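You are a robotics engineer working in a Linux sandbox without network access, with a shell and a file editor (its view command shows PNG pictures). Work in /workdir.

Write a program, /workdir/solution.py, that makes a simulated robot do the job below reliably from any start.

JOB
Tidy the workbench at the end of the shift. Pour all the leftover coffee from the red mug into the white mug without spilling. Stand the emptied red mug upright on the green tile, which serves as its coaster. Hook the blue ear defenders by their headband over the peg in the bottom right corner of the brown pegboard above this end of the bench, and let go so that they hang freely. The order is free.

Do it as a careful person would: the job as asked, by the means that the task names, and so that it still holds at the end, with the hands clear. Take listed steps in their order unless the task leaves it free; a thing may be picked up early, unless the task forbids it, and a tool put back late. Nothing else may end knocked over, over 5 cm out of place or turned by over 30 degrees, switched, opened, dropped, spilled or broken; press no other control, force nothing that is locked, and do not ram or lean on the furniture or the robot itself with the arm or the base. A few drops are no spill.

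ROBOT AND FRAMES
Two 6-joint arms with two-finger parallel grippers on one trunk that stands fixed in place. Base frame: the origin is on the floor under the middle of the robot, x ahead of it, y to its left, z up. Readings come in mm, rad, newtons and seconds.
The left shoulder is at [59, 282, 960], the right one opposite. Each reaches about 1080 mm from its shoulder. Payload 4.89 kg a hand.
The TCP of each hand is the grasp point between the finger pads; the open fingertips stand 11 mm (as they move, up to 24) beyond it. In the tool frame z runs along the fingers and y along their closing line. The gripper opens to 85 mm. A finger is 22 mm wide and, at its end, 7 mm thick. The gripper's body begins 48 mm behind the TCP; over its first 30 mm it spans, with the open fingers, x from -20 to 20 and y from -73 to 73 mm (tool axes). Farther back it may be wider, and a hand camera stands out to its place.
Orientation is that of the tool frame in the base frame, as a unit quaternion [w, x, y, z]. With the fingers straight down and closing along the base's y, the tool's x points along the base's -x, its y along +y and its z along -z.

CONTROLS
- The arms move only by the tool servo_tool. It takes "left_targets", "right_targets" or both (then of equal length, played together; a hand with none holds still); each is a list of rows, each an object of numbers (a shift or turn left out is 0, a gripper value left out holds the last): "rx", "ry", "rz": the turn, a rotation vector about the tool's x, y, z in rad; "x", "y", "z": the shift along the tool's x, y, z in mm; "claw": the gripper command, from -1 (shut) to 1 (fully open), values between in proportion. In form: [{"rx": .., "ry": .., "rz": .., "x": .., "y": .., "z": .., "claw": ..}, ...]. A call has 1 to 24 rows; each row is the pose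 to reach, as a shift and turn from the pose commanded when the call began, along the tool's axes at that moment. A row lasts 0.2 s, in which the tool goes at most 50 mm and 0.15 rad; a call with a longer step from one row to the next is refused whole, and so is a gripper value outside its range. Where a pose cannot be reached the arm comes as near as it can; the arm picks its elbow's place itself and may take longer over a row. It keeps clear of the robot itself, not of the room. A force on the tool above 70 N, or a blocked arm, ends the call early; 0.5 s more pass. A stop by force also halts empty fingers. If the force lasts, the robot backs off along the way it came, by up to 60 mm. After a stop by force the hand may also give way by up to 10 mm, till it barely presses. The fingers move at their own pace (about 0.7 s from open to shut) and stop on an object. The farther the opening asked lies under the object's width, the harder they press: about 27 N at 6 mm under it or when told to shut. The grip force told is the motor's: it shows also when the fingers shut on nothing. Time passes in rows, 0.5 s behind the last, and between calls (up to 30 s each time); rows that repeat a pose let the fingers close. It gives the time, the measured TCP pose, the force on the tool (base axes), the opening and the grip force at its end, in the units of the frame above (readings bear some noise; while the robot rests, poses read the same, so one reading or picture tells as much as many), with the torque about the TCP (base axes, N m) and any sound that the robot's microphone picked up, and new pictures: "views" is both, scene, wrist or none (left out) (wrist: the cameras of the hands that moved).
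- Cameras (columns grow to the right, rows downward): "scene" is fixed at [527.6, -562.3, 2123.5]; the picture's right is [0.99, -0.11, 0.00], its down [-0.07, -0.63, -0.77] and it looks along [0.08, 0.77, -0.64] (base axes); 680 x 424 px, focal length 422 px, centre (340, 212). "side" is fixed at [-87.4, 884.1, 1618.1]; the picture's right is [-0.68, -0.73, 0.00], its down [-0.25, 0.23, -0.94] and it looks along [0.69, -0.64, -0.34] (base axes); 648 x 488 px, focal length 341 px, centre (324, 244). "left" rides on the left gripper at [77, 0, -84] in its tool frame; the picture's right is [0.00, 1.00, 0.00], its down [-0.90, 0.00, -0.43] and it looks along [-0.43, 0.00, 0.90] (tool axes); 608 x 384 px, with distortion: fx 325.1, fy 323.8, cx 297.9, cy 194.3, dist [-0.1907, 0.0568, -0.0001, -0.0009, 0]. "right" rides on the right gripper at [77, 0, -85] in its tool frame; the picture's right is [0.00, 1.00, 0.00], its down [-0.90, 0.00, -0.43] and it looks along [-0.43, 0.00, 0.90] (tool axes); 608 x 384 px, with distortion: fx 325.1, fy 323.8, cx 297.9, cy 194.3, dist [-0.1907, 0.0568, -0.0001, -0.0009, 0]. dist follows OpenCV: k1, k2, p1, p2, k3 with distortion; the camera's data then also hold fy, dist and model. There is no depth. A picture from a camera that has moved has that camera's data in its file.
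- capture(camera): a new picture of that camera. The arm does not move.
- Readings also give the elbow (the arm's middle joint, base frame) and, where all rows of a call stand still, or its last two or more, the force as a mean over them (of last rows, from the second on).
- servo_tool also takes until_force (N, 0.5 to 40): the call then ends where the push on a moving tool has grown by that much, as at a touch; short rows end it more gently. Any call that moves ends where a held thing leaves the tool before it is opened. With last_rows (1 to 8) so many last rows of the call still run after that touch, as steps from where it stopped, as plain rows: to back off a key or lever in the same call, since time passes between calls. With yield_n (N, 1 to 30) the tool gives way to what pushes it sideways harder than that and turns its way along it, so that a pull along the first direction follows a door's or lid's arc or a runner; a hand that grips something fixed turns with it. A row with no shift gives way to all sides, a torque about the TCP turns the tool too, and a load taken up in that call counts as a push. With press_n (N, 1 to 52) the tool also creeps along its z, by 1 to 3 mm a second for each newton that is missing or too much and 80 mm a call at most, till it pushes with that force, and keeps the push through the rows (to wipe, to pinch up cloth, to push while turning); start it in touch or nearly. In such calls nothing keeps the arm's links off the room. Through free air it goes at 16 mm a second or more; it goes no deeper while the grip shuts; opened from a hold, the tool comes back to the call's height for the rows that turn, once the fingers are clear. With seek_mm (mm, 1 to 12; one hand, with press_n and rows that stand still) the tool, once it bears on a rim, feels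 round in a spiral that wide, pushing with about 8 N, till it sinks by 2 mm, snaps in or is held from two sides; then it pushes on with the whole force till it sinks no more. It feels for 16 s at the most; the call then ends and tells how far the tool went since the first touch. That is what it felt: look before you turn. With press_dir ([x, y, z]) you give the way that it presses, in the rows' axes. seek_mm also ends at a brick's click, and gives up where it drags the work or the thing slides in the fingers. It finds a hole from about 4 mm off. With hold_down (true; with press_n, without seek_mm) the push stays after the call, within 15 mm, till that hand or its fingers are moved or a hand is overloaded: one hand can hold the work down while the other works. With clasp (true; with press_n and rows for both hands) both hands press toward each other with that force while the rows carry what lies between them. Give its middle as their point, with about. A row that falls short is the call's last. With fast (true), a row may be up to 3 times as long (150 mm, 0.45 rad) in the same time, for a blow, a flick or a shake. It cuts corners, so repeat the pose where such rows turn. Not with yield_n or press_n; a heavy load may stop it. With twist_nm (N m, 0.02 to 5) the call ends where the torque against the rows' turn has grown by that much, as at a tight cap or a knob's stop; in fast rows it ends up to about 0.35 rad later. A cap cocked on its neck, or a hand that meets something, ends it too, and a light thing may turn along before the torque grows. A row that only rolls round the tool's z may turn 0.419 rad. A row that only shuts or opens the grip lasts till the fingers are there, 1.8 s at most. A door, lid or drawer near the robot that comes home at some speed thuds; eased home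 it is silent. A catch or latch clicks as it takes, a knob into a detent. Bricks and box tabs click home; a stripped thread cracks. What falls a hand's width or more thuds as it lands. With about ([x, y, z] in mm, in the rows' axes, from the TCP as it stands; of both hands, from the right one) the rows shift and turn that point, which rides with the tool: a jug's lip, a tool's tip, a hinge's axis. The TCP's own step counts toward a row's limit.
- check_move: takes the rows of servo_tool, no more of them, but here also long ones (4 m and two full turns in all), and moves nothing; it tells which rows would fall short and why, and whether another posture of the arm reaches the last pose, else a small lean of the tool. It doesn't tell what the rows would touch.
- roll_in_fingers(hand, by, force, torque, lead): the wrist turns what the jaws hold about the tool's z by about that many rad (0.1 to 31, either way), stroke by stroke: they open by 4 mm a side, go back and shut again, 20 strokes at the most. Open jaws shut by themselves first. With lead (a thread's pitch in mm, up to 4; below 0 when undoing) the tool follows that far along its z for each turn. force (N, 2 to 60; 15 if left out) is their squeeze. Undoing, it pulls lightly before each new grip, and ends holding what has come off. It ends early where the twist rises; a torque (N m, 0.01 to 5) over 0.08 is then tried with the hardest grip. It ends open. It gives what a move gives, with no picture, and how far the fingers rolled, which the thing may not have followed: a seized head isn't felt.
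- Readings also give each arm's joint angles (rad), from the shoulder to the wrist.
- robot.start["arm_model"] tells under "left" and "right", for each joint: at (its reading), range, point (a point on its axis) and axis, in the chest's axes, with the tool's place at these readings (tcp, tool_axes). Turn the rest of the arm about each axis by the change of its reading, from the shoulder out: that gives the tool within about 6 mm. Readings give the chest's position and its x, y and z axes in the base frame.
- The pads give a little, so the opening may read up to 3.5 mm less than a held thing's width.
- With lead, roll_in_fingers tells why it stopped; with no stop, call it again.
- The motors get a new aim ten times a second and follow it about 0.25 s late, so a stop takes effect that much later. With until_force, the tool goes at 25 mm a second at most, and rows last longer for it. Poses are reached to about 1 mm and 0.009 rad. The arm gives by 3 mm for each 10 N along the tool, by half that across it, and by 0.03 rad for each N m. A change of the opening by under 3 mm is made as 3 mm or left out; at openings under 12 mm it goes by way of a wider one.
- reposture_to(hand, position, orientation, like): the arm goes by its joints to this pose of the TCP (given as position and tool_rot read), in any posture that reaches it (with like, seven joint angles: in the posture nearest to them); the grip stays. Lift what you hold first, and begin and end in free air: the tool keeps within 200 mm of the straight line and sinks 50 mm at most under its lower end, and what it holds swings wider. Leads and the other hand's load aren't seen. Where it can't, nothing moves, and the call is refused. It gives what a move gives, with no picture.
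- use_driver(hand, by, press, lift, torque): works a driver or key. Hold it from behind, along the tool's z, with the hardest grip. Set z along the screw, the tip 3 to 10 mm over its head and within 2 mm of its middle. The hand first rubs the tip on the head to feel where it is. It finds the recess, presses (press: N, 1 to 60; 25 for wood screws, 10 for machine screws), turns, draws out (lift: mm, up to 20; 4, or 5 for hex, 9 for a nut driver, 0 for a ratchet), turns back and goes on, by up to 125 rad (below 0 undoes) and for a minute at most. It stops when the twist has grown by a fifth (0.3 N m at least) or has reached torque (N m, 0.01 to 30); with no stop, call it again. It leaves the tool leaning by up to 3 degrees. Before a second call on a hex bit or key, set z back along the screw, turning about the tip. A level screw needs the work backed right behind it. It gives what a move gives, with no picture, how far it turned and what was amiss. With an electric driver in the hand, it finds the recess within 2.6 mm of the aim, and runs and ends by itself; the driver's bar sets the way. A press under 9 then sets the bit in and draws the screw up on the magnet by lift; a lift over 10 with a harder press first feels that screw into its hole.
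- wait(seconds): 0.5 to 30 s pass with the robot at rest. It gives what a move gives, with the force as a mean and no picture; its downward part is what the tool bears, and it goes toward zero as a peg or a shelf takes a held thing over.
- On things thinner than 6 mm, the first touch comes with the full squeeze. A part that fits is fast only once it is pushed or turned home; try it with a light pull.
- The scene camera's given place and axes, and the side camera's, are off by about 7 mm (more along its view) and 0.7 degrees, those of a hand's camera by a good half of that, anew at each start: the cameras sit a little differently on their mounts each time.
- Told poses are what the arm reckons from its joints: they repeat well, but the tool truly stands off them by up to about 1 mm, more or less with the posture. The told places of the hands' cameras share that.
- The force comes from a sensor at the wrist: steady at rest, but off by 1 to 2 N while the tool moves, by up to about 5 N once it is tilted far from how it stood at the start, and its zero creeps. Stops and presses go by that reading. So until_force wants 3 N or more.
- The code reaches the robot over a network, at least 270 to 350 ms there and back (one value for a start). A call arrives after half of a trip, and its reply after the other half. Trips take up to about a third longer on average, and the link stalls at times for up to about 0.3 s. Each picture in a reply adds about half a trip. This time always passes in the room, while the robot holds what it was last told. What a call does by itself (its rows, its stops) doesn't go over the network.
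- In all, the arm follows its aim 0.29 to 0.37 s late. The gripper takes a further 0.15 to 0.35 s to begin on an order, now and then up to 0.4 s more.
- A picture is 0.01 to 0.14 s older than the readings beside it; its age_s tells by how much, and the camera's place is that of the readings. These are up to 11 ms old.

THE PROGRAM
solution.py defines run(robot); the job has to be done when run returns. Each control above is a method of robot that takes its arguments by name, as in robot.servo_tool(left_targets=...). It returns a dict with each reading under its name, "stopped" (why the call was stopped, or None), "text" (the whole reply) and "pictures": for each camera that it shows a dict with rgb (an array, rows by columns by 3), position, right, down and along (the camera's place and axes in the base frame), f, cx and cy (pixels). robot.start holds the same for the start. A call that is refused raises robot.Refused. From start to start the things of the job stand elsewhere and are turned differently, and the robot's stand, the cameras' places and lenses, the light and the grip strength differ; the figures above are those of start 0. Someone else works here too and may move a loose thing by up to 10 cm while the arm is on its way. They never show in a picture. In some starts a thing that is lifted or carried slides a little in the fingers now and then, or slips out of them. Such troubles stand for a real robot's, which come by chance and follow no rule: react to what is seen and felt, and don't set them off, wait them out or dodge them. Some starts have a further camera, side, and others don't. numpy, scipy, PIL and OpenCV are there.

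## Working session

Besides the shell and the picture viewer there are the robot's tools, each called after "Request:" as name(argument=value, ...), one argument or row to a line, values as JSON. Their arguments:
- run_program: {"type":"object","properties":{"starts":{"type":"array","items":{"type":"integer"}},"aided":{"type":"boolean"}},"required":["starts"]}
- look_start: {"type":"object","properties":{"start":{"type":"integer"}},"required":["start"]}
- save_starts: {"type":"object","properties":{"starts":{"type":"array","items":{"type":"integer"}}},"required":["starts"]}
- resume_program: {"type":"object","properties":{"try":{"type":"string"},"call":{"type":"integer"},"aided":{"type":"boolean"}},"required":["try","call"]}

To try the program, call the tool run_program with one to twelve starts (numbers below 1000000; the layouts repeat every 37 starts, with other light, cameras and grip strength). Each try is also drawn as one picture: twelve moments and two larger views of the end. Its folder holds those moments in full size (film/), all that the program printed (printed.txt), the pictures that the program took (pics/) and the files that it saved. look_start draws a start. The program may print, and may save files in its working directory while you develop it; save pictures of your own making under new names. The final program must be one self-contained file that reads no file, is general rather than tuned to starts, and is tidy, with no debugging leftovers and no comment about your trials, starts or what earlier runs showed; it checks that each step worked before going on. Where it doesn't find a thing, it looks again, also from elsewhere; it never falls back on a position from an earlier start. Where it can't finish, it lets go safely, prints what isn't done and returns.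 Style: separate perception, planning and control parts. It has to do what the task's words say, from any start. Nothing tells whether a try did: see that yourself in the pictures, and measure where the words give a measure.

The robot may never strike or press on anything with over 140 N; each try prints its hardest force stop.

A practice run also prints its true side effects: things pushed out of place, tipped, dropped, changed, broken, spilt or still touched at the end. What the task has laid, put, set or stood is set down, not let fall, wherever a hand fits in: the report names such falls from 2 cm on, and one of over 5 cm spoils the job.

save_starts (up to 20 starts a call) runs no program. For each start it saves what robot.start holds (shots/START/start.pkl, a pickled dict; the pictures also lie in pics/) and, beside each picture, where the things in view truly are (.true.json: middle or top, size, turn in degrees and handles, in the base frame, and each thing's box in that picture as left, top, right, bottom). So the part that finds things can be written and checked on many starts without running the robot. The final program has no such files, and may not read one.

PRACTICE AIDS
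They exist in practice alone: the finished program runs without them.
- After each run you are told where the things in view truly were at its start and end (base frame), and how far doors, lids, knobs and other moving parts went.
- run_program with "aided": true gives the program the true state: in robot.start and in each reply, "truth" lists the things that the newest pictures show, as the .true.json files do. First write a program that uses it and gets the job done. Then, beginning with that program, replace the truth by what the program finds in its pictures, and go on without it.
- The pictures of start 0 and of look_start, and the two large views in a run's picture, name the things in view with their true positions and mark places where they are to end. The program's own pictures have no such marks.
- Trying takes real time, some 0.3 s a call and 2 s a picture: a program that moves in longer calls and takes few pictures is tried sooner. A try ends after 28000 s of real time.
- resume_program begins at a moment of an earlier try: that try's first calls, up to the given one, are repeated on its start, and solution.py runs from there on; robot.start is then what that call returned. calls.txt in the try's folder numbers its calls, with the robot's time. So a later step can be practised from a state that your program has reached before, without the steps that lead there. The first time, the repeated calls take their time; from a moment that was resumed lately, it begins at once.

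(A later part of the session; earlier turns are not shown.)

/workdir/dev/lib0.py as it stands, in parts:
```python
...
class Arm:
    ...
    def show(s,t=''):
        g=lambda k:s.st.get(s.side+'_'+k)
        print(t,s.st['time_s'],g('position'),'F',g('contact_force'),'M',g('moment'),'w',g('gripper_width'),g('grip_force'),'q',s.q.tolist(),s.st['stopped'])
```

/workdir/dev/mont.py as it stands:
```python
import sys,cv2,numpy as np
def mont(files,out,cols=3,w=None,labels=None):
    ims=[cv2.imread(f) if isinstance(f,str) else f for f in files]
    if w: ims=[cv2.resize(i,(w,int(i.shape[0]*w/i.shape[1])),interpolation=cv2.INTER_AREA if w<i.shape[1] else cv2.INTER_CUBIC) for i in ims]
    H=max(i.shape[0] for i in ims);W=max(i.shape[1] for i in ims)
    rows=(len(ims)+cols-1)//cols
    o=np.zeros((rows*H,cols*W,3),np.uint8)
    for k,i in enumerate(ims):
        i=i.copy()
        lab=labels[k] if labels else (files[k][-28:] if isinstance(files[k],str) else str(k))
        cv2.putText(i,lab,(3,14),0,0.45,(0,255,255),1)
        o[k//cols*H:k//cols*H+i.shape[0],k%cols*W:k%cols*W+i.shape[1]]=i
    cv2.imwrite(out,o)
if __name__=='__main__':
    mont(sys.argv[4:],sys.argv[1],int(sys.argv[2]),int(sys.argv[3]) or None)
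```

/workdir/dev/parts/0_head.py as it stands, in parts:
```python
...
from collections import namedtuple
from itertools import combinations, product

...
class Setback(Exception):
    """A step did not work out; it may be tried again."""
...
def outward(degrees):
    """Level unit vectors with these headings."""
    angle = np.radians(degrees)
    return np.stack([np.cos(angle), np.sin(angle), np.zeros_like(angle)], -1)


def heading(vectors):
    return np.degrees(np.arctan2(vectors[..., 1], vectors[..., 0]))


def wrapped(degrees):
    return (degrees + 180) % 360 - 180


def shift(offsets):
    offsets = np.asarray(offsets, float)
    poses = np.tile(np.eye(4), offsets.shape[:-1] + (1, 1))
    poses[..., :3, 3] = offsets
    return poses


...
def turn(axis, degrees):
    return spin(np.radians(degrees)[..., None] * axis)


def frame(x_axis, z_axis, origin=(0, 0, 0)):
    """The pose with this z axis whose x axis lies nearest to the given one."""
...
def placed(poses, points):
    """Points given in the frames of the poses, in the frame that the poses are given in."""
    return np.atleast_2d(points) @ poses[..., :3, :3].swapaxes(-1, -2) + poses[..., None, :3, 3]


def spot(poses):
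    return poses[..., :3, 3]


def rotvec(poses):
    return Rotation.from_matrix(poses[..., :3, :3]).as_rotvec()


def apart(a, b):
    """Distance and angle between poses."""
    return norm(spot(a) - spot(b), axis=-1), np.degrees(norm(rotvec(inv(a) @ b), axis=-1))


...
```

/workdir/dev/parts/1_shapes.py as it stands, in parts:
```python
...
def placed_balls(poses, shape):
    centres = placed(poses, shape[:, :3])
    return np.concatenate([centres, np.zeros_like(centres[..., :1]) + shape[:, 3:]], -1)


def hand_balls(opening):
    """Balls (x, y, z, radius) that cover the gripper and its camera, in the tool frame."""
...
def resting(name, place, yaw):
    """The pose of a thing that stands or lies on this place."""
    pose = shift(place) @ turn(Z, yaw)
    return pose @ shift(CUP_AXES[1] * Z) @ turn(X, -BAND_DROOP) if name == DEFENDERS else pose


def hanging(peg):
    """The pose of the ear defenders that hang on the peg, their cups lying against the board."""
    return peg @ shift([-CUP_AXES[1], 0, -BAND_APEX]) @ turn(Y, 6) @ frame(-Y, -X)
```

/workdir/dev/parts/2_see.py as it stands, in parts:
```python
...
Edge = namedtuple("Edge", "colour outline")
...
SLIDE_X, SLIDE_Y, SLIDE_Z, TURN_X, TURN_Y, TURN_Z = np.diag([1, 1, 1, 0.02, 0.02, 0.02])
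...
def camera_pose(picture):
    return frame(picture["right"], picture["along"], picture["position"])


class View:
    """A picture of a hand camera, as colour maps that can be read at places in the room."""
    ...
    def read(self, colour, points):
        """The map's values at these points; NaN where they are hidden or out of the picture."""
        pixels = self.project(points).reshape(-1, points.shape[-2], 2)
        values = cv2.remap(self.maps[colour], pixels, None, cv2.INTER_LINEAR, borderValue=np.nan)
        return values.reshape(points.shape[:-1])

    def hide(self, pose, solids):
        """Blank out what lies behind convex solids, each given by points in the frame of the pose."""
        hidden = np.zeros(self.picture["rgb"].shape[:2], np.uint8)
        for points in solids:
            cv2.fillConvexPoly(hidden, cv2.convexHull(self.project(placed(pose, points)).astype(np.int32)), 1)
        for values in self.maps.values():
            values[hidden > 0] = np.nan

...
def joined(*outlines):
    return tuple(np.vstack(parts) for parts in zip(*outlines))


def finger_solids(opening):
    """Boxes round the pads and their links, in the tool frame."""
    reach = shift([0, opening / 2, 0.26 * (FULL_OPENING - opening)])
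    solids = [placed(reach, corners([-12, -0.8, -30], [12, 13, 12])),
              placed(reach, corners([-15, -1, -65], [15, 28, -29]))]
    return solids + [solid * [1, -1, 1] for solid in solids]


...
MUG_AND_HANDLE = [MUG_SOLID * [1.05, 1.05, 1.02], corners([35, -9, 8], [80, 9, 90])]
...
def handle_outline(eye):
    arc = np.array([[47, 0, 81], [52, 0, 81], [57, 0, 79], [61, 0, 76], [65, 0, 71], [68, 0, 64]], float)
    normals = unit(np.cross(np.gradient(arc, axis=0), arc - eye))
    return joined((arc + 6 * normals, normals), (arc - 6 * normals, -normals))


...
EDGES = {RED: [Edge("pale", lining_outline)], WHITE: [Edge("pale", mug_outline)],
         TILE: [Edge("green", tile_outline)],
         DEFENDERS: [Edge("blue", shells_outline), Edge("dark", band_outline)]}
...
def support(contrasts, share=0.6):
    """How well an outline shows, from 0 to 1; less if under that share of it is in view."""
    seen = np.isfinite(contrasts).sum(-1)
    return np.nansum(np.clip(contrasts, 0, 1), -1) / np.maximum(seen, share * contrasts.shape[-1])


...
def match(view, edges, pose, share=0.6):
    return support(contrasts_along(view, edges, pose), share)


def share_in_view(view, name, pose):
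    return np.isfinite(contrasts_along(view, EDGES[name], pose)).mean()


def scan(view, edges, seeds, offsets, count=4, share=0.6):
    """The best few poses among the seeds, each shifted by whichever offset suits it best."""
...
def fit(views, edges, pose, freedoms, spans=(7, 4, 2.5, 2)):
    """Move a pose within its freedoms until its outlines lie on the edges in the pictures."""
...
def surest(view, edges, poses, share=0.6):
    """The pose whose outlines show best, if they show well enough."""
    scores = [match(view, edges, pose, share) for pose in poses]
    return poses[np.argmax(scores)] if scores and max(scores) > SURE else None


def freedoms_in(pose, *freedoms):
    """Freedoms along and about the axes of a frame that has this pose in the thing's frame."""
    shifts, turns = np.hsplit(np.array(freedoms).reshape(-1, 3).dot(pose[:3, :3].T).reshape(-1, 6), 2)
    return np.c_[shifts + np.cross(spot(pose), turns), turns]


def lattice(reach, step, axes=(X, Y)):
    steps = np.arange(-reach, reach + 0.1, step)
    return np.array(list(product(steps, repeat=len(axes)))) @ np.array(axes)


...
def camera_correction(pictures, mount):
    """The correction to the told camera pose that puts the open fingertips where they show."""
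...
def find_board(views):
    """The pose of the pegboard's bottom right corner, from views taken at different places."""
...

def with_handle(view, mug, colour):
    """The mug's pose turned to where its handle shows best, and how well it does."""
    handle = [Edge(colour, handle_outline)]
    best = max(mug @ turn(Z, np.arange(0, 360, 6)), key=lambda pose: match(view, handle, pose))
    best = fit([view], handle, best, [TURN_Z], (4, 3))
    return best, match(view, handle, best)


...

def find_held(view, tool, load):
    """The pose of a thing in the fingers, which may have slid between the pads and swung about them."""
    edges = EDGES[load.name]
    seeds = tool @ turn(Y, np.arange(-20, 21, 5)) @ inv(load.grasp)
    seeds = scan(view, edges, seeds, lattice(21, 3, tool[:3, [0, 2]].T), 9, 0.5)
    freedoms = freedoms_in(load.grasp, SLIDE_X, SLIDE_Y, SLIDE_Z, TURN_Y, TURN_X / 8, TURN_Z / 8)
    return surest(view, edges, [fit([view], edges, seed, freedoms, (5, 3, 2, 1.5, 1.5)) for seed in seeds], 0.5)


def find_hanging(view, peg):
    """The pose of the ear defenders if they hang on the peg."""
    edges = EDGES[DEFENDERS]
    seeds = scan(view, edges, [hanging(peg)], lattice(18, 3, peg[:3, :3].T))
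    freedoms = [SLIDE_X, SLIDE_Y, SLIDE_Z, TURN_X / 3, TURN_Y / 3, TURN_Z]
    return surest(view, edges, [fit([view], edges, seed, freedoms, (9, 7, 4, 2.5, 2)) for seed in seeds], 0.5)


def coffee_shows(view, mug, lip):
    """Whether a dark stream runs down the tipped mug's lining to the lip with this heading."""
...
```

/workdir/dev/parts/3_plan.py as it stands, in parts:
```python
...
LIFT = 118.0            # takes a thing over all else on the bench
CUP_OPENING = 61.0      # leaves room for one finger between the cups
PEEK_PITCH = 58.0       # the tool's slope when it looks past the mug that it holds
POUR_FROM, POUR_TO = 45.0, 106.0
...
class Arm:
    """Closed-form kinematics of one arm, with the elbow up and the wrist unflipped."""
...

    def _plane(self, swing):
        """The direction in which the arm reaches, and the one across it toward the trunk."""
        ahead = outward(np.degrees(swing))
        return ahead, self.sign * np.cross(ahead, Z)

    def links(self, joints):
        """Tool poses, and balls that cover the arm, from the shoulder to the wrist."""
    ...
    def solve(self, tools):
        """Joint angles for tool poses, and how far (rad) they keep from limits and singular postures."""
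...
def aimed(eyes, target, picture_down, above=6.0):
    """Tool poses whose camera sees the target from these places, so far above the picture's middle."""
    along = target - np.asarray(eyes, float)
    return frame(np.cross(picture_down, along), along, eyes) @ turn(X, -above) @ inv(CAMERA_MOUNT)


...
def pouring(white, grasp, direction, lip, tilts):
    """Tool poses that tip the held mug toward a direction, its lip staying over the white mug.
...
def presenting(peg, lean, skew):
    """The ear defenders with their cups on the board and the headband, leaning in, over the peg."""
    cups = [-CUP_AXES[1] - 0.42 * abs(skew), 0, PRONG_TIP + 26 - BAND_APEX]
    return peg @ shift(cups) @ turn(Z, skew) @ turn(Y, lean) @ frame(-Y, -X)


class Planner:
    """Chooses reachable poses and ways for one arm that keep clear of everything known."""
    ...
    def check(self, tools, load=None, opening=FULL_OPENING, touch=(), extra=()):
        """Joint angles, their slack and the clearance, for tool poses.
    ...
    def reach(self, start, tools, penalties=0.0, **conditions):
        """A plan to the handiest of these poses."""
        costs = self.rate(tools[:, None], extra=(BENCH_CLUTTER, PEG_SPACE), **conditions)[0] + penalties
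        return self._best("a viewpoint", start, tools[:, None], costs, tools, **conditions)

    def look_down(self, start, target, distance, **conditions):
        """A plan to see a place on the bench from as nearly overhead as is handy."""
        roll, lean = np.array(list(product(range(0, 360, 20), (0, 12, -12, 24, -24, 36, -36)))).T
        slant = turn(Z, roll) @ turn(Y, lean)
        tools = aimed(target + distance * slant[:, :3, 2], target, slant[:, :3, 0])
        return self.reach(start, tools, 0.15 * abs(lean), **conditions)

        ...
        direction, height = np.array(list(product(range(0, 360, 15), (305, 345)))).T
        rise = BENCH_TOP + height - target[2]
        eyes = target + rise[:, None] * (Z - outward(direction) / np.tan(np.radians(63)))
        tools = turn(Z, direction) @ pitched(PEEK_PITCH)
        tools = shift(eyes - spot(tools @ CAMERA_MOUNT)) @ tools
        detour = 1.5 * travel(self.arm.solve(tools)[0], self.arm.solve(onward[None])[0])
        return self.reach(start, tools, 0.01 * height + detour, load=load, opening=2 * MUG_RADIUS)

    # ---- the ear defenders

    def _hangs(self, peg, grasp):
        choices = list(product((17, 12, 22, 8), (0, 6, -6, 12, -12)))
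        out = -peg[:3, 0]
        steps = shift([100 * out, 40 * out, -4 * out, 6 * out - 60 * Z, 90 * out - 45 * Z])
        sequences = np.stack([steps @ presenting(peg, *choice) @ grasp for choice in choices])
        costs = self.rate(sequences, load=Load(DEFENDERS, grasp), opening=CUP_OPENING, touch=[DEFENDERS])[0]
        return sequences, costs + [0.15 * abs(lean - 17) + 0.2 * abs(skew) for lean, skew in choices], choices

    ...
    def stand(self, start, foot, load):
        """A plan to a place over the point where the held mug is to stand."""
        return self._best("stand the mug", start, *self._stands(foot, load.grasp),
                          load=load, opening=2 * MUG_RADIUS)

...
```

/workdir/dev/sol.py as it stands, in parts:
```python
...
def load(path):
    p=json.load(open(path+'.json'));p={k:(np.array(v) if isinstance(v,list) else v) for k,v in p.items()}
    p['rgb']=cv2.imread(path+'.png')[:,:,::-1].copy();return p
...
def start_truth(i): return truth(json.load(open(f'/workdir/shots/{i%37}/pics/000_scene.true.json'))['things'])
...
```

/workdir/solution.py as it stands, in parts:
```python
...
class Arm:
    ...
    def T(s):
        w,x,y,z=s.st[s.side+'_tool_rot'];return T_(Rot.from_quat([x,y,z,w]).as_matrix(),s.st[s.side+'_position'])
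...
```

View /tmp/a.png

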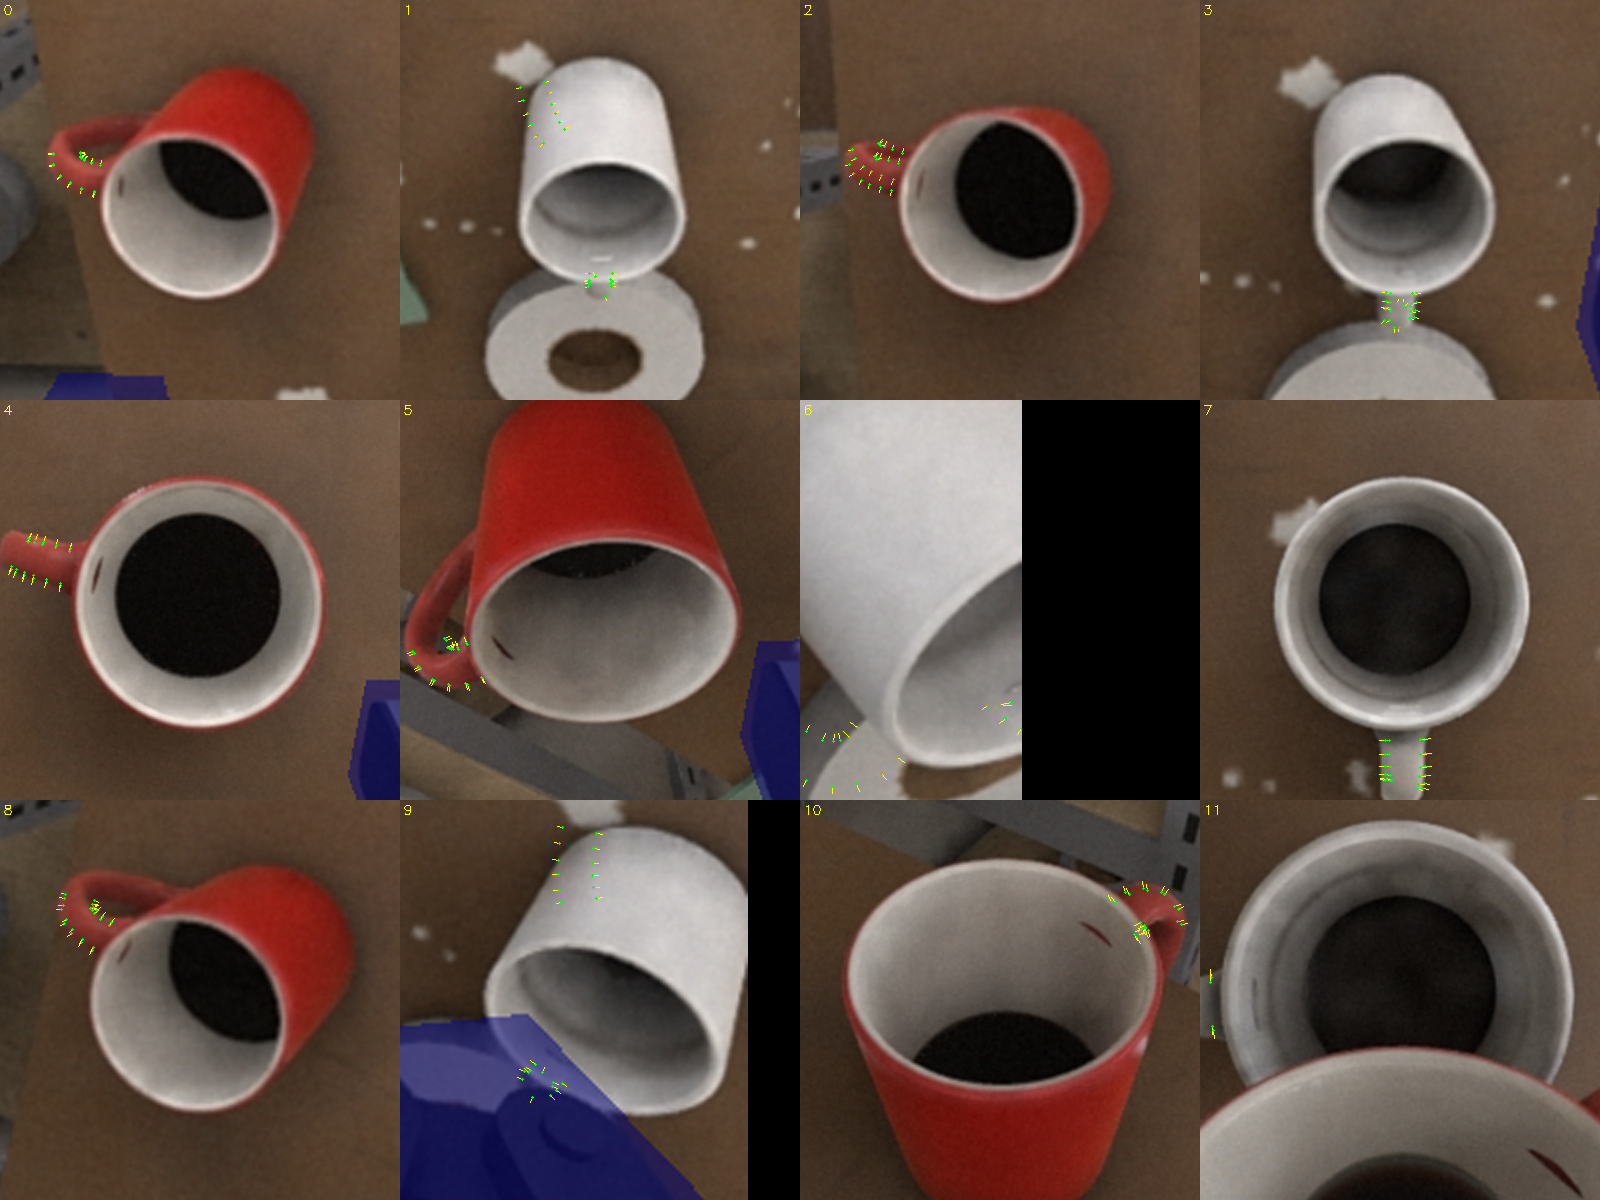

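```bash
cd /workdir/dev; python3 - <<'EOF'
s=open('parts/2_see.py').read()
s=s.replace("return joined((arc + 6 * normals, normals), (arc - 6 * normals, -normals))","return joined((arc + 7 * normals, normals), (arc - 7 * normals, -normals))")
a=s.index("def with_handle");b=s.index("def find_held")
s=s[:a]+'''def handle_yaw(view, mug, colour):
    """The heading of the mug's handle, if it shows."""
    handle = [Edge(colour, handle_outline)]
    poses = mug @ turn(Z, np.arange(0, 360, 3))
    scores = [match(view, handle, pose) for pose in poses]
    return heading(poses[np.argmax(scores), :3, 0]) if max(scores) > 0.48 else None


def is_red(view, mug):
    near_side = MUG_RADIUS * outward(heading(view.eye - spot(mug)) + np.array([-25, 0, 25]))
    wall = spot(mug) + np.vstack([near_side + height * Z for height in (25, 45, 65)])
    return support(view.read("red", wall)) > 0.4 or handle_yaw(view, mug, "red") is not None


def find_mug(view, name, places, last_yaw):
    edges = EDGES[name]
    seeds = scan(view, edges, shift(places), lattice(30, 5), 6, 0.5)
    fits = [fit([view], edges, seed, [SLIDE_X, SLIDE_Y]) for seed in seeds]
    mug = surest(view, edges, [pose for pose in fits if is_red(view, pose) == (name == RED)])
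    if mug is None:
        return None
    yaw = handle_yaw(view, mug, "red" if name == RED else "pale")
    return resting(name, spot(mug), last_yaw if yaw is None else yaw)


def find(view, name, places, last_yaw=0.0):
    """The pose of a thing that rests within 30 mm of one of these places, if it shows there."""
    if name in (RED, WHITE):
        return find_mug(view, name, places, last_yaw)
    edges = EDGES[name]
    around = places[:, None] + lattice(45, 9) + (60 if name == DEFENDERS else 8) * Z
    places = places[support(view.read(edges[0].colour, around), 1) > 0.12]
    seeds = [resting(name, place, yaw) for place, yaw in product(places, range(0, 180, 10))]
    seeds = scan(view, edges, seeds, lattice(30, 5), 6, 0.5)
    level = turn(X, BAND_DROOP if name == DEFENDERS else 0)
    if name == DEFENDERS:
        seeds += [seed @ level @ turn(Z, 180) @ inv(level) for seed in seeds]
    freedoms = freedoms_in(level, SLIDE_X, SLIDE_Y, TURN_Z)
    return surest(view, edges, [fit([view], edges, seed, freedoms) for seed in seeds], 0.5)


'''+s[b:]
open('parts/2_see.py','w').write(s)

s=open('parts/3_plan.py').read()
s=s.replace('''    def look_down(self''','''    def look_ahead(self, start, pan, height):
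        """A plan to look level from in front of the arm's shoulder."""
        eyes = np.array([[ahead, self.arm.sign * aside, height] for ahead, aside in product((430, 380), (320, 370))])
        return self.reach(start, aimed(eyes, eyes + outward(pan), Z, 0), 0.5 * np.arange(len(eyes)))

    def look_at_board(self, start, target, aside):
        """A plan to see a place on the pegboard from so far to its left."""
        offsets = np.array(list(product((-370, -420), (aside, 0.6 * aside), (0, -70, -140))))
        eyes = target + offsets @ self.room[:3, :3].T
        penalties = 0.02 * norm(offsets - offsets[0], axis=1)
        return self.reach(start, np.vstack([aimed(eyes, target, up, 0) for up in (Z, -Z)]), np.tile(penalties, 2))

    def park(self, start):
        """A plan to a place near the trunk, out of the other arm's way."""
        places = [[ahead, self.arm.sign * aside, 1330] for ahead, aside in product((330, 380), (400, 460, 340))]
        return self.reach(start, shift(places) @ frame(-X, -Z), 0.5 * np.arange(len(places)))

    def look_down(self''')
s=s.replace('''    def _plane(self, swing)''','''    def body(self, tool):
        """Balls that cover the arm and its open hand at this tool pose."""
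        arm = self.links(self.solve(tool[None])[0])[1][0]
        return np.vstack([arm, placed_balls(tool, hand_balls(FULL_OPENING))])

    def _plane(self, swing)''')
open('parts/3_plan.py','w').write(s)
EOF
cat > parts/4_control.py <<'EOF'
# ======================================================================================
# Control
# ======================================================================================

# The longest step and turn in one row of 0.2 s.
Pace = namedtuple("Pace", "shift turn")
BRISK, STEADY, SLOW, POURING = Pace(38, 7), Pace(18, 3.2), Pace(9, 2), Pace(8, 0.95)
MAX_ROWS, RAMP_ROWS = 24, 4


def timed(path, pace, ramp):
    """Poses along a path, one for each row, split into calls that each start and end softly."""
    distances, angles = apart(path[:-1], path[1:])
    clock = np.r_[0, np.cumsum(np.maximum(distances / pace.shift, angles / pace.turn) + 1e-6)]
    calls = int(np.ceil(clock[-1] / (MAX_ROWS - ramp)))
    for count in range(1, MAX_ROWS + 1):
        rows = np.arange(1, count + 1)
        speeds = np.minimum(np.minimum(rows, rows[::-1]) / (ramp + 1), 1)
        if speeds.sum() >= clock[-1] / calls:
            break
    times = (np.arange(calls)[:, None] + np.cumsum(speeds) / speeds.sum()) / calls * clock[-1]
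    times = np.minimum(times.ravel(), clock[-1])
    poses = shift(np.stack([np.interp(times, clock, values) for values in spot(path).T], 1))
    poses[:, :3, :3] = Slerp(clock, Rotation.from_matrix(path[:, :3, :3]))(times).as_matrix()
    return poses.reshape(calls, count, 4, 4)


class Hand:
    """One arm with its gripper and camera."""

    def __init__(self, robot, side):
        self.robot, self.side = robot, side
        self.reading = robot.start
        self.mount = inv(self.pose) @ camera_pose(robot.start["pictures"][side])
        self.correction = np.eye(4)

    @property
    def pose(self):
        pose = shift(self.reading[f"{self.side}_position"])
        pose[:3, :3] = Rotation.from_quat(np.roll(self.reading[f"{self.side}_tool_rot"], -1)).as_matrix()
        return pose

    @property
    def opening(self):
        return self.reading[f"{self.side}_gripper_width"]

    def _servo(self, rows, **guard):
        try:
            self.reading = self.robot.servo_tool(**{f"{self.side}_targets": rows}, **guard)
        except self.robot.Refused as refusal:
            raise Setback(f"a move was refused: {refusal}") from refusal
        return self.reading["stopped"]

    def _follow(self, path, pace, ramp, **guard):
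        """Gives the reason if the arm was stopped on the way."""
        for poses in timed(np.vstack([self.pose[None], np.reshape(path, (-1, 4, 4))]), pace, ramp):
            steps = inv(self.pose) @ poses
            rows = [dict(zip(("x", "y", "z", "rx", "ry", "rz"), values))
                    for values in np.c_[spot(steps), rotvec(steps)].tolist()]
            stopped = self._servo(rows, **guard)
            if stopped:
                return stopped
            distance, angle = apart(self.pose, poses[-1])
            if distance > 25 or angle > 8:
                raise Setback(f"the {self.side} arm fell short of its aim")
        return None

    def move(self, path, pace=BRISK):
        """Follow a path through free air."""
        stopped = self._follow(path, pace, RAMP_ROWS)
        if stopped:
            raise Setback(f"the {self.side} arm was {stopped}")

    def feel(self, path, step, force):
        """Follow a path in short steps till the hand meets this force; tells whether it did."""
        return bool(self._follow(path, Pace(step, 2), 0, until_force=force))

    def grip(self, opening):
        self._servo([{"claw": 2 * opening / FULL_OPENING - 1}])

    def pause(self, seconds):
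        self.reading = self.robot.wait(seconds=seconds)

    def picture(self):
        return self.robot.capture(camera=self.side)["pictures"][self.side]

    def view(self):
        """What the camera sees now, and the tool's pose at that moment."""
        picture = self.picture()
        return View(picture, self.correction), camera_pose(picture) @ inv(self.mount)


EOF
cat > parts/5_job.py <<'EOF'
# ======================================================================================
# The job
# ======================================================================================

LOOKOUTS = ((0, 1400), (-35, 1480), (35, 1440), (0, 1560))      # pan and height
SURVEY = ((-370, 230), (-370, -70), (-520, 80), (-220, 80))     # places on the bench, in the room's frame
HELD_WIDTHS = {RED: (72, 81), DEFENDERS: (44, 57)}
OPENINGS = {RED: FULL_OPENING, DEFENDERS: CUP_OPENING}
APPROACHES = {RED: mug_approach, DEFENDERS: cup_approach}
HUNG, POURED, STOOD = "hanging up the ear defenders", "pouring the coffee", "standing the red mug on the tile"


def retried(times, step, *arguments):
    """Run a step till it works, so many times at the most."""
    for _ in range(times - 1):
        try:
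            return step(*arguments)
        except Setback as setback:
            print(f"Trying again: {setback}.")
    return step(*arguments)


class Job:
    def __init__(self, robot):
        self.things = {}        # where each thing was last seen at rest
        self.hands = [Hand(robot, side) for side in ("left", "right")]
        self.planners = [Planner(Arm(hand.side, robot.start), self.things) for hand in self.hands]
        self.hand = self.planner = self.peg = self.load = None
        self.to_do = [HUNG, POURED, STOOD]

    def use(self, index):
        """Make this arm the one that moves."""
        self.hand, self.planner = self.hands[index], self.planners[index]
        self.planner.other_arm = self.planners[1 - index].arm.body(self.hands[1 - index].pose)

    def go(self, choose, *arguments):
        """Have a plan made from where the hand is, and travel to its first pose."""
        plan = choose(self.hand.pose, *arguments)
        self.hand.move(plan.route, STEADY if self.load else BRISK)
        return plan

    # ---- getting to know the place

    def find_workplace(self):
        """Find the pegboard, choose the arm nearer to it and park the other, then find the peg."""
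        pictures = [[hand.picture()] for hand in self.hands]
        for pan, height in LOOKOUTS:
            for index in (0, 1):
                self.use(index)
                self.go(self.planner.look_ahead, pan, height)
                pictures[index].append(self.hand.picture())
            board = find_board([View(picture, np.eye(4)) for taken in pictures for picture in taken[1:]])
            if board is not None:
                break
        else:
            raise Setback("the pegboard is nowhere to be seen")
        for planner in self.planners:
            planner.room = shift(-board[2, 3] * Z) @ board
        worker = int(board[1, 3] < 0)
        self.use(1 - worker)
        self.go(self.planner.park)
        self.use(worker)
        self.find_peg(board, pictures[worker])

    def find_peg(self, board, earlier):
        """Find the peg from two or more sides; the same pictures tell how the camera sits."""
        pictures = []
        for aside in (-130, 130, 0, -220, 220):
            self.go(self.planner.look_at_board, placed(board, [0, 100, 260])[0], aside)
            pictures.append(self.hand.picture())
            correction = camera_correction(earlier + pictures, self.hand.mount) if len(pictures) > 1 else None
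            if correction is not None:
                self.hand.correction = correction
                self.peg = find_peg([View(picture, correction) for picture in pictures], board)
                if self.peg is not None:
                    return
        raise Setback("the peg could not be made out")

    # ---- keeping track of the things

    def look(self):
        """A view with the fingers and the load blanked out. It notes how the load lies in the fingers."""
        view, tool = self.hand.view()
        holds_mug = self.load and self.load.name == RED
        if not holds_mug:
            view.hide(tool, finger_solids(self.hand.opening))
        if self.load:
            self.note_load(view, tool)
        if holds_mug:
            view.hide(tool, finger_solids(self.hand.opening))
            view.hide(tool @ inv(self.load.grasp), MUG_AND_HANDLE)
        return view

    def holds(self, name):
        low, high = HELD_WIDTHS[name]
        return low < self.hand.opening < high

    def note_load(self, view, tool):
        if not self.holds(self.load.name):
            raise Setback(f"the {self.load.name} slipped from the fingers")
        held = find_held(view, tool, self.load)
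        if held is not None:
            self.load = Load(self.load.name, inv(held) @ tool)

    def base_of(self, name):
        """The place on which a thing rests."""
        place = spot(self.things[name])
        return place * [1, 1, 0] + BENCH_TOP * Z if name == DEFENDERS else place

    def spot_again(self, view, name):
        """Look for a thing round its last place. Gives how far it has moved, or None if it doesn't show."""
        last = self.things[name]
        places = self.base_of(name) * [1, 1, 0] + BENCH_TOP * Z + lattice(120, 60)
        pose = find(view, name, places, heading(last[:3, 0]))
        if pose is None:
            return None
        self.things[name] = pose
        distance, angle = apart(pose, last)
        return distance + (0 if name == TILE else angle)

    def survey(self, names):
        """Look over the bench till these things have been seen."""
        missing = set(names)
        cells = BENCH_AREA.mean(0) + lattice(330, 60)[:, :2]
        cells = placed(self.planner.room, np.c_[cells, np.full(len(cells), BENCH_TOP)])
        for place in SURVEY:
            self.go(self.planner.look_down, placed(self.planner.room, [*place, BENCH_TOP])[0], 500)
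            view = self.look()
            for name in sorted(missing):
                pose = find(view, name, cells)
                if pose is not None:
                    self.things[name] = pose
                    missing.remove(name)
            if not missing:
                return
        raise Setback(f"not to be seen on the bench: {', '.join(sorted(missing))}")

    def locate(self, name):
        """Make sure of a thing's pose from overhead, searching the bench if it has gone."""
        for _ in range(4):
            if name not in self.things:
                self.survey([name])
            self.go(self.planner.look_down, self.base_of(name) + 60 * Z, 300)
            moved = self.spot_again(self.look(), name)
            if moved is None:
                del self.things[name]
            elif moved < 200:
                return
        raise Setback(f"the {name} could not be made out")

    def peek_at(self, name, onward):
        """Make sure of a thing's pose while the red mug is in the hand."""
        last = self.base_of(name)
        for offset in (0 * X, -90 * X, 90 * Y, -90 * Y, 90 * X):
            with suppress(Setback):
                self.go(self.planner.peek, last + offset + (70 if name == WHITE else 0) * Z, self.load, onward)
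            if self.spot_again(self.look(), name) is not None:
                return
        raise Setback(f"the {name} could not be made out")

    # ---- taking and setting down

    def take(self, name, choose, *arguments):
        """Grasp a thing, following it if it is moved, and lift it."""
        hand = self.hand
        self.locate(name)
        hand.grip(OPENINGS[name])
        for _ in range(4):
            grasp = self.go(choose, *arguments).choice
            moved = self.spot_again(self.look(), name)
            if moved is not None and moved < 15:
                hand.move(APPROACHES[name](self.things[name], grasp)[1], STEADY)
                moved = self.spot_again(self.look(), name)
                if moved is not None and moved < 10:
                    break
                hand.move(shift(50 * Z) @ hand.pose, STEADY)
            if moved is None:
                self.locate(name)
        else:
            raise Setback(f"the {name} could not be lined up with")
        way = APPROACHES[name](self.things[name], grasp)
        hand.feel(way[1:], 5, 5)
        if apart(hand.pose, way[-1])[0] < 7:
            hand.grip(0)
            if self.holds(name):
                self.load = Load(name, inv(self.things[name]) @ hand.pose)
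                hand.move(shift(LIFT * Z) @ hand.pose, SLOW)
                self.look()
                return
        self.let_go(name, way)
        raise Setback(f"the grasp of the {name} missed")

    def let_go(self, name, way):
        """Open the fingers and back out along the way that they came in."""
        self.hand.grip(OPENINGS[name])
        self.load = None
        self.hand.move(self.hand.pose @ inv(way[-1]) @ way[::-1], Pace(12, 2))

    def set_down(self, rest):
        """Lower the load from above till it bears at this pose, and let go."""
        hand, name = self.hand, self.load.name
        hand.move(shift(45 * Z) @ rest @ self.load.grasp, STEADY)
        self.look()
        tool = rest @ self.load.grasp
        hand.move(shift(10 * Z) @ tool, SLOW)
        if not hand.feel(shift(-14 * Z) @ tool, 2, 4):
            hand.move(shift(LIFT * Z) @ tool, SLOW)
            raise Setback(f"the {name} found nothing to bear on")
        self.things[name] = rest
        self.let_go(name, APPROACHES[name](rest, self.load.grasp))

    def free_hand(self):
        """Put back what the hand still holds, and leave it open above the bench."""
        if self.load and self.holds(self.load.name):
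            rest = self.things[self.load.name]
            self.go(self.planner.carry, rest, self.load)
            self.set_down(rest)
        self.load = None
        low = BENCH_TOP + 140 - self.hand.pose[2, 3]
        if low > 0:
            self.hand.move(shift(low * Z) @ self.hand.pose, SLOW)
        self.hand.grip(FULL_OPENING)

    # ---- the ear defenders

    def hook_on(self):
        """Bring the headband over the prongs, by feeling for the board, and lower it till it bears."""
        hand, inward = self.hand, self.peg[:3, 0]
        self.look()
        presented = presenting(self.peg, *self.go(self.planner.hang, self.peg, self.load).choice)
        self.look()
        hand.move(shift(-45 * inward) @ presented @ self.load.grasp, SLOW)
        self.look()
        tool = presented @ self.load.grasp
        hand.move(shift(-28 * inward) @ tool, SLOW)
        touched = hand.feel(shift(12 * inward) @ tool, 3, 6)
        self.look()
        if touched and self.lower_onto_prongs():
            return
        hand.move(shift([0, 0, tool[2, 3] - hand.pose[2, 3]]) @ hand.pose, SLOW)
        hand.move(shift(-100 * inward) @ hand.pose, SLOW)
        raise Setback("the headband did not come to bear on the peg")

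    def lower_onto_prongs(self):
        hand = self.hand
        held = inv(self.peg) @ hand.pose @ inv(self.load.grasp)
        solid, apex = placed_balls(held, DEFENDER_BALLS), placed(held, BAND_APEX * Y)[0]
        board = (solid[:, 0] + solid[:, 3]).max()
        if board < -15:
            return False
        clear = max(2, PRONG_REACH / 2 - (board - apex[0]))
        above = shift(self.peg[:3, :3] @ [-clear, -apex[1], 0]) @ hand.pose
        hand.move(above, SLOW)
        touched = hand.feel(shift(-(apex[2] + 16) * Z) @ above, 3, 4)
        return touched and apex[2] + hand.pose[2, 3] - above[2, 3] < PRONG_TIP / 2

    def hang_defenders(self):
        self.free_hand()
        self.take(DEFENDERS, self.planner.pick_defenders, self.peg)
        retried(3, self.hook_on)
        self.let_go(DEFENDERS, shift(np.outer((100, 0), -self.hand.pose[:3, 2])) @ self.hand.pose)
        del self.things[DEFENDERS]
        for aside in (None, 60, -60):
            if aside:
                self.go(self.planner.look_at_board, spot(hanging(self.peg)), aside)
            if find_hanging(self.look(), self.peg) is not None:
                self.things[DEFENDERS] = hanging(self.peg)
                self.to_do.remove(HUNG)
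                return
        raise Setback("the ear defenders don't hang on the peg")

    # ---- the mug

    def tip(self, choice, start, end, pace):
        tilts = np.linspace(start, end, 20)
        self.hand.move(pouring(self.things[WHITE], self.load.grasp, *choice, tilts), pace)

    def pour(self):
        """Tip the red mug over the white one in stages, looking at both after each."""
        self.peek_at(WHITE, self.planner.pour(self.hand.pose, self.load).poses[0])
        choice = self.go(self.planner.pour, self.load).choice
        tilt = 0
        try:
            self.tip(choice, 0, POUR_FROM, STEADY)
            tilt, view, aimed_at = POUR_FROM, self.look(), self.things[WHITE]
            moved = self.spot_again(view, WHITE)
            if moved is None and share_in_view(view, WHITE, aimed_at) > 0.65:
                raise Setback("the white mug is no longer under the lip")
            if norm(spot(self.things[WHITE]) - spot(aimed_at)) > 20:
                self.things[WHITE] = aimed_at
                raise Setback("the white mug has been moved")
            for goal in np.linspace(POUR_FROM, POUR_TO, 5)[1:]:
                self.tip(choice, tilt, goal, POURING)
                tilt = goal
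                self.look()
            for _ in range(4):
                self.hand.pause(2)
                view, tool = self.hand.view()
                if not coffee_shows(view, tool @ inv(self.load.grasp), choice[1]):
                    self.to_do.remove(POURED)
                    return
            raise Setback("coffee still shows in the red mug")
        finally:
            if tilt and self.holds(RED):
                self.tip(choice, tilt, 0, STEADY)

    def stand_mug(self):
        """Stand the held mug in the middle of the tile, and see that it stands there."""
        self.peek_at(TILE, self.planner.stand(self.hand.pose, self.coaster(), self.load).poses[0])
        rest = resting(RED, self.coaster(), self.go(self.planner.stand, self.coaster(), self.load).choice)
        self.set_down(rest)
        mug = find(self.look(), RED, spot(rest)[None])
        if mug is None or norm(spot(mug) - spot(rest)) > 12:
            raise Setback("the red mug doesn't stand in the middle of the tile")
        self.to_do.remove(STOOD)

    def coaster(self):
        return spot(self.things[TILE]) + TILE_SIZE[2] * Z

    def empty_and_stand_mug(self):
        self.free_hand()
        if TILE not in self.things:
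            self.survey([TILE])
        if POURED in self.to_do:
            self.locate(WHITE)
        self.take(RED, self.planner.pick_mug, POURED in self.to_do)
        if POURED in self.to_do:
            retried(3, self.pour)
        self.stand_mug()

    def finish(self):
        self.free_hand()
        self.go(self.planner.park)


def attempt(times, step, *arguments):
    """Run a step that the job can go on without; tells whether it worked."""
    try:
        retried(times, step, *arguments)
    except Setback as setback:
        print(f"Giving up on this step: {setback}.")
        return False
    return True


def run(robot):
    job = Job(robot)
    if attempt(2, job.find_workplace):
        attempt(1, job.survey, [RED, WHITE, TILE, DEFENDERS])
        attempt(4, job.hang_defenders)
        attempt(4, job.empty_and_stand_mug)
        attempt(2, job.finish)
    print(f"Not done: {'; '.join(job.to_do)}." if job.to_do else "All done.")
EOF
python3 - <<'EOF'
s=open('parts/0_head.py').read()
s=s.replace("from itertools import","from contextlib import suppress\nfrom itertools import")
open('parts/0_head.py','w').write(s)
s=open('parts/3_plan.py').read()
s=s.replace('''    # ---- the ear defenders
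''','''    def carry(self, start, rest, load):
        """A plan to a place over where the load is to rest."""
        tools = shift(np.outer((LIFT, LIFT + 30), Z)) @ rest @ load.grasp
        return self.reach(start, tools, load=load, opening=OPENINGS[load.name])

    # ---- the ear defenders
''')
s=s.replace("PEEK_PITCH =","OPENINGS = {RED: FULL_OPENING, DEFENDERS: CUP_OPENING}\nPEEK_PITCH =")
open('parts/3_plan.py','w').write(s)
s=open('parts/5_job.py').read()
s=s.replace("OPENINGS = {RED: FULL_OPENING, DEFENDERS: CUP_OPENING}\n","")
open('parts/5_job.py','w').write(s)
EOF
cat plantest.py
```

```text
import sys,json,pickle,time,types
import numpy as np
src=''.join(open(f'/workdir/dev/parts/{n}.py').read() for n in('0_head','1_shapes','3_plan'))
exec(compile(src,'sol','exec'))
def truth(things):
    o={};mugs=[t for t in things if t['name']=='mug']
    for n,m in zip((RED,WHITE),mugs):
        c=np.array(m['centre'])-19*outward(m['yaw']);o[n]=resting(n,c[0],c[1],m['yaw'])
    for t in things:
        if t['name']=='subway tile':o[TILE]=resting(TILE,*t['centre'][:2],t['yaw'])
        if t['name']=='ear defenders':
            c=np.array(t['centre'])-46*outward(t['yaw']+90);o[DEFENDERS]=resting(DEFENDERS,c[0],c[1],t['yaw'])
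        if 'hook' in t['name']:
            peg=shift(t['top'])@turn(Z,t['yaw']+90)@shift([28,0,0])
    room=peg@shift([0,-80,-1602])
    return o,peg,room
def test(i,rng=None,verbose=True):
    s=pickle.load(open(f'/workdir/shots/{i}/start.pkl','rb'))
    th,peg,room=truth(json.load(open(f'/workdir/shots/{i}/pics/000_scene.true.json'))['things'])
    moved=''
    if rng is not None:
        for _ in range(100):
            n=list(th)[rng.integers(4)];T=shift(rng.uniform(40,100)*outward(rng.uniform(0,360)))@th[n]
            T=shift(spot(T))@turn(Z,rng.uniform(-30,30))@shift(-spot(T))@T
            l=spot(inv(room)@T)
            if -650<l[0]<-90 and l[1]>-215 and all(norm(spot(T)[:2]-spot(P)[:2])>130 for k,P in th.items() if k!=n):th[n]=T;moved=n;break
    side='left' if peg[1,3]>0 else 'right';arm=Arm(side,s);P=Planner(arm,th);P.room=room
    oth=Arm('right' if side=='left' else 'left',s);home=lambda a:shift([330,400*a.sign,1330])@frame(-X,-Z)
    P.other_arm=np.vstack([oth.links(oth.solve(home(oth)[None])[0])[1][0],placed_balls(home(oth),hand_balls(85))])
    cur=home(arm);out=[];t0=time.time()
    def rows(p,v=30,w=5):
        d,a=apart(p.route[:-1],p.route[1:]);return int(np.maximum(d/v,a/w).sum())
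    def info(p,**k):
        j,sl,g=P.check(p.poses,**k);return f'[s{sl.min():.2f} g{g.min():.0f} r{rows(p)}]'
    try:
        for n in(WHITE,TILE,RED,DEFENDERS):
            p=P.look_down(cur,spot(th[n])+40*Z,280);cur=p.poses[0];c=cur@CAMERA_MOUNT
            out.append(f'{np.degrees(np.arccos(unit(spot(c)-spot(th[n])-40*Z)[2])):.0f}')
        p=P.pick_defenders(cur,peg);G=p.choice;L=Load(DEFENDERS,G)
        out.append(f'ED x{G[0,3]:.0f} y{G[1,3]:.0f} g{np.degrees(np.arcsin(G[1,2])):.0f} t{heading(G[:3,1])%180-0:.0f}'+info(p,opening=61,touch=[DEFENDERS]))
        cur=shift(LIFT*Z)@p.poses[-1];p=P.hang(cur,peg,L);out.append(f'hang{p.choice}'+info(p,load=L,opening=61,touch=[DEFENDERS]))
        cur=p.poses[-1];del th[DEFENDERS]
        p=P.look_down(cur,spot(th[RED])+40*Z,280);cur=p.poses[0]
        p=P.pick_mug(cur,True);G=p.choice;L=Load(RED,G)
        out.append(f'mug p{-np.degrees(np.arcsin(G[2,2])):.0f} o{heading(G[:3,2]):.0f} h{heading(p.poses[-1][:3,2]):.0f}'+info(p,touch=[RED]))
        cur=shift(LIFT*Z)@p.poses[-1]
        p=P.peek(cur,spot(th[WHITE])+95*Z,L,P.pour(cur,L).poses[0]);cur=p.poses[0];out.append(f'pk{rows(p)}')
        p=P.pour(cur,L);out.append(f'pour d{wrapped(p.choice[0])} l{p.choice[1]-heading(G[:3,2]):.0f}'+info(p,load=L,opening=78));cur=p.poses[0]
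        p=P.peek(cur,spot(th[TILE]),L,P.stand(cur,spot(th[TILE])+8*Z,L).poses[0]);cur=p.poses[0];out.append(f'pk{rows(p)}')
        p=P.stand(cur,spot(th[TILE])+8*Z,L);out.append(f'stand h{heading(p.poses[-1][:3,2]):.0f}'+info(p,load=L,touch=[RED]))
        ok=True
    except Setback as e: out.append('FAIL '+str(e));ok=False
    if verbose or not ok:print(i,moved,' '.join(out),f'{time.time()-t0:.0f}s',flush=True)
    return ok
if __name__=='__main__':
    if sys.argv[1]=='rand':
        rng=np.random.default_rng(int(sys.argv[2]));print(sum(test(i,rng,False) for i in range(37)))
    else:
        for i in(range(37) if sys.argv[1]=='all' else map(int,sys.argv[1:])):test(i)
```

```bash
cd /workdir/dev; cat > debug.py <<'EOF'


# ---------------------------------------------------------------- development logging
import pickle, time, traceback
np.set_printoptions(precision=1, suppress=True, linewidth=200)
_LOG, _STATE = [], {"truth": None, "t": 0, "n": 0}


def _say(*a):
    print(f"[{_STATE['t']:.0f}s #{_STATE['n']}]", *a, flush=True)


def _p(T):
    return "None" if T is None else f"{spot(T)} yaw {heading(T[:3, 0]):.0f}"


def _true(name):
    th = _STATE["truth"] or []
    key = {RED: "mug", WHITE: "mug", TILE: "subway tile", DEFENDERS: "ear defenders"}[name]
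    return [t for t in th if t["name"] == key]


def _err(name, T):
    if T is None or not _true(name):
        return ""
    c = placed(T, {RED: [18.5, 0, 47.5], WHITE: [18.5, 0, 47.5], TILE: [0, 0, 4], DEFENDERS: [0, 46.6, 7.7]}[name])[0]
    t = min(_true(name), key=lambda t: norm(t["centre"] - c))
    o = f"ERR {c - t['centre']} yaw {wrapped((heading(T[:3, 0]) - t['yaw']) * (1 + (name == TILE))) / (1 + (name == TILE)):.0f} tilt {t['tilt']}"
    if name == DEFENDERS:
        o += f" handle@{placed(inv(T), t['handles'][0])[0]}"
    return o


def _pack(v):
    if isinstance(v, View):
        return dict(view=True, picture=v.picture, pose=v.pose, hidden=np.packbits(np.isnan(v.maps["pale"])))
    if isinstance(v, Load):
        return ("load", v.name, v.grasp)
    if isinstance(v, list):
        return [_pack(x) for x in v]
    return v


def _wrap(name, show):
    f = globals()[name]

    def g(*a):
        t = time.process_time(); r = f(*a)
        _LOG.append(dict(f=name, args=[_pack(x) for x in a], result=r, truth=_STATE["truth"], n=_STATE["n"]))
        _say(name, show(r, *a), f"{time.process_time() - t:.1f}s")
        return r
    globals()[name] = g


_wrap("find", lambda r, v, n, *a: f"{n} {_p(r)} " + ("" if r is None else f"{match(v, EDGES[n], r):.2f} ") + _err(n, r))
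_wrap("find_held", lambda r, v, tool, l: "None" if r is None else f"{l.name} {match(v, EDGES[l.name], r):.2f} d {spot(inv(tool) @ r) - spot(inv(l.grasp))} rot {np.degrees(rotvec(inv(tool) @ r @ l.grasp))} " + _err(l.name, r))
_wrap("find_hanging", lambda r, v, peg: "None" if r is None else f"{match(v, EDGES[DEFENDERS], r):.2f} apex {placed(inv(peg) @ r, BAND_APEX * Y)[0]} cups {spot(inv(peg) @ r)} " + _err(DEFENDERS, r))
_wrap("find_board", lambda r, v: _p(r))
_wrap("find_peg", lambda r, v, b: _p(r))
_wrap("camera_correction", lambda r, *a: "None" if r is None else f"{spot(r)} {np.degrees(rotvec(r))}")
_wrap("coffee_shows", lambda r, *a: r)


class _Robot:
    def __init__(self, robot):
        self._r, self.start, self.Refused = robot, robot.start, robot.Refused

    def __getattr__(self, name):
        def call(**k):
            r = getattr(self._r, name)(**k)
            _STATE["n"] += 1
            _STATE["t"] = r.get("time_s", _STATE["t"])
            if name == "capture":
                _STATE["truth"] = r.get("truth")
            side = "left" if "left_targets" in k else "right"
            if name == "servo_tool" and (r["stopped"] or "until_force" in k or "claw" in k[side + "_targets"][0]):
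                _say("  ", {x: y for x, y in k.items() if "targets" not in x}, r[side + "_position"], "F", r[side + "_contact_force"], "w", r[side + "_gripper_width"], str(r["stopped"])[:110])
            return r
        return call


_go = Job.go


def _go2(self, choose, *a):
    t = time.process_time()

    def c(*b):
        plan = choose(*b)
        ch = plan.choice
        if isinstance(ch, np.ndarray):
            ch = f"at {spot(ch)} z {ch[:3, 2].round(2).tolist()}"
        _say("go", self.hand.side, choose.__name__, spot(plan.poses[0]), ch, f"plan {time.process_time() - t:.1f}s")
        return plan
    return _go(self, c, *a)


Job.go = _go2
_run = run


def run(robot):
    try:
        _run(_Robot(robot))
    except Exception:
        print(traceback.format_exc())
    _say("end")
    pickle.dump(_LOG, open("log.pkl", "wb"))
EOF
cat > build.sh <<'EOF'
#!/bin/bash
cd /workdir/dev
cat parts/[0-9]_*.py > ../solution.py
[ "$1" = debug ] && cat debug.py >> ../solution.py
python3 -m pyflakes ../solution.py 2>/dev/null; python3 -m py_compile ../solution.py; wc -l ../solution.py
EOF
chmod +x build.sh; ./build.sh debug; cat > t1.py <<'EOF'
from sol import *
# offline check of first moves for all layouts
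for i in range(37):
    st=pickle.load(open(f'../shots/{i}/start.pkl','rb'));th,peg,room=start_truth(i)
    class R: start=st
    J=Job(R);cur=[h.pose for h in J.hands];o=f'{i}'
    for pan,h in LOOKOUTS:
        for k in (0,1):
            P=J.planners[k];P.other_arm=J.planners[1-k].arm.body(cur[1-k]);P.room=None
            try:
                pl=P.look_ahead(cur[k],pan,h);cur[k]=pl.poses[0];P.room=room;g=P.check(pl.route,extra=(BENCH_CLUTTER,))[2].min();o+=f' g{g:.0f} r{timed(pl.route,BRISK,4).shape[:2]}'
            except Setback as e:o+=' FAIL'
    if i in(0,1,5,6,8,19):print(o)
EOF
OMP_NUM_THREADS=1 python3 t1.py
```

```text
1554 ../solution.py
0 g104 r(1, 14) g9 r(1, 14) g112 r(1, 10) g18 r(1, 10) g55 r(1, 15) g18 r(1, 15) g55 r(1, 10) g19 r(1, 10)
1 g104 r(1, 14) g14 r(1, 14) g112 r(1, 10) g28 r(1, 10) g55 r(1, 15) g24 r(1, 15) g55 r(1, 10) g26 r(1, 10)
5 g104 r(1, 14) g81 r(1, 14) g112 r(1, 10) g55 r(1, 10) g55 r(1, 15) g55 r(1, 15) g55 r(1, 10) g55 r(1, 10)
6 g104 r(1, 14) g1 r(1, 14) g112 r(1, 10) g18 r(1, 10) g55 r(1, 15) g18 r(1, 15) g55 r(1, 10) g19 r(1, 10)
8 g104 r(1, 14) g104 r(1, 14) g112 r(1, 10) g55 r(1, 10) g55 r(1, 15) g55 r(1, 15) g55 r(1, 10) g102 r(1, 10)
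19 g104 r(1, 14) g103 r(1, 14) g112 r(1, 10) g55 r(1, 10) g55 r(1, 15) g55 r(1, 15) g55 r(1, 10) g80 r(1, 10)
```

```bash
cd /workdir/dev; sed -i 's/product((430, 380), (320, 370))/product((360, 400), (320, 370))/' parts/3_plan.py; OMP_NUM_THREADS=1 python3 t1.py; ./build.sh debug; wc -l parts/*
```

```text
0 g104 r(1, 14) g16 r(1, 14) g115 r(1, 10) g53 r(1, 10) g53 r(1, 16) g53 r(1, 16) g53 r(1, 10) g92 r(1, 10)
1 g104 r(1, 14) g52 r(1, 14) g115 r(1, 10) g53 r(1, 10) g53 r(1, 16) g53 r(1, 16) g53 r(1, 10) g96 r(1, 10)
5 g104 r(1, 14) g74 r(1, 14) g115 r(1, 10) g53 r(1, 10) g53 r(1, 16) g43 r(1, 16) g53 r(1, 10) g43 r(1, 10)
6 g104 r(1, 14) g3 r(1, 14) g115 r(1, 10) g53 r(1, 10) g53 r(1, 16) g53 r(1, 16) g53 r(1, 10) g92 r(1, 10)
8 g104 r(1, 14) g104 r(1, 14) g115 r(1, 10) g53 r(1, 10) g53 r(1, 16) g53 r(1, 16) g53 r(1, 10) g92 r(1, 10)
19 g104 r(1, 14) g102 r(1, 14) g115 r(1, 10) g53 r(1, 10) g53 r(1, 16) g53 r(1, 16) g53 r(1, 10) g64 r(1, 10)
1554 ../solution.py
  105 parts/0_head.py
   91 parts/1_shapes.py
  419 parts/2_see.py
  387 parts/3_plan.py
   92 parts/4_control.py
  352 parts/5_job.py
 1446 total
```

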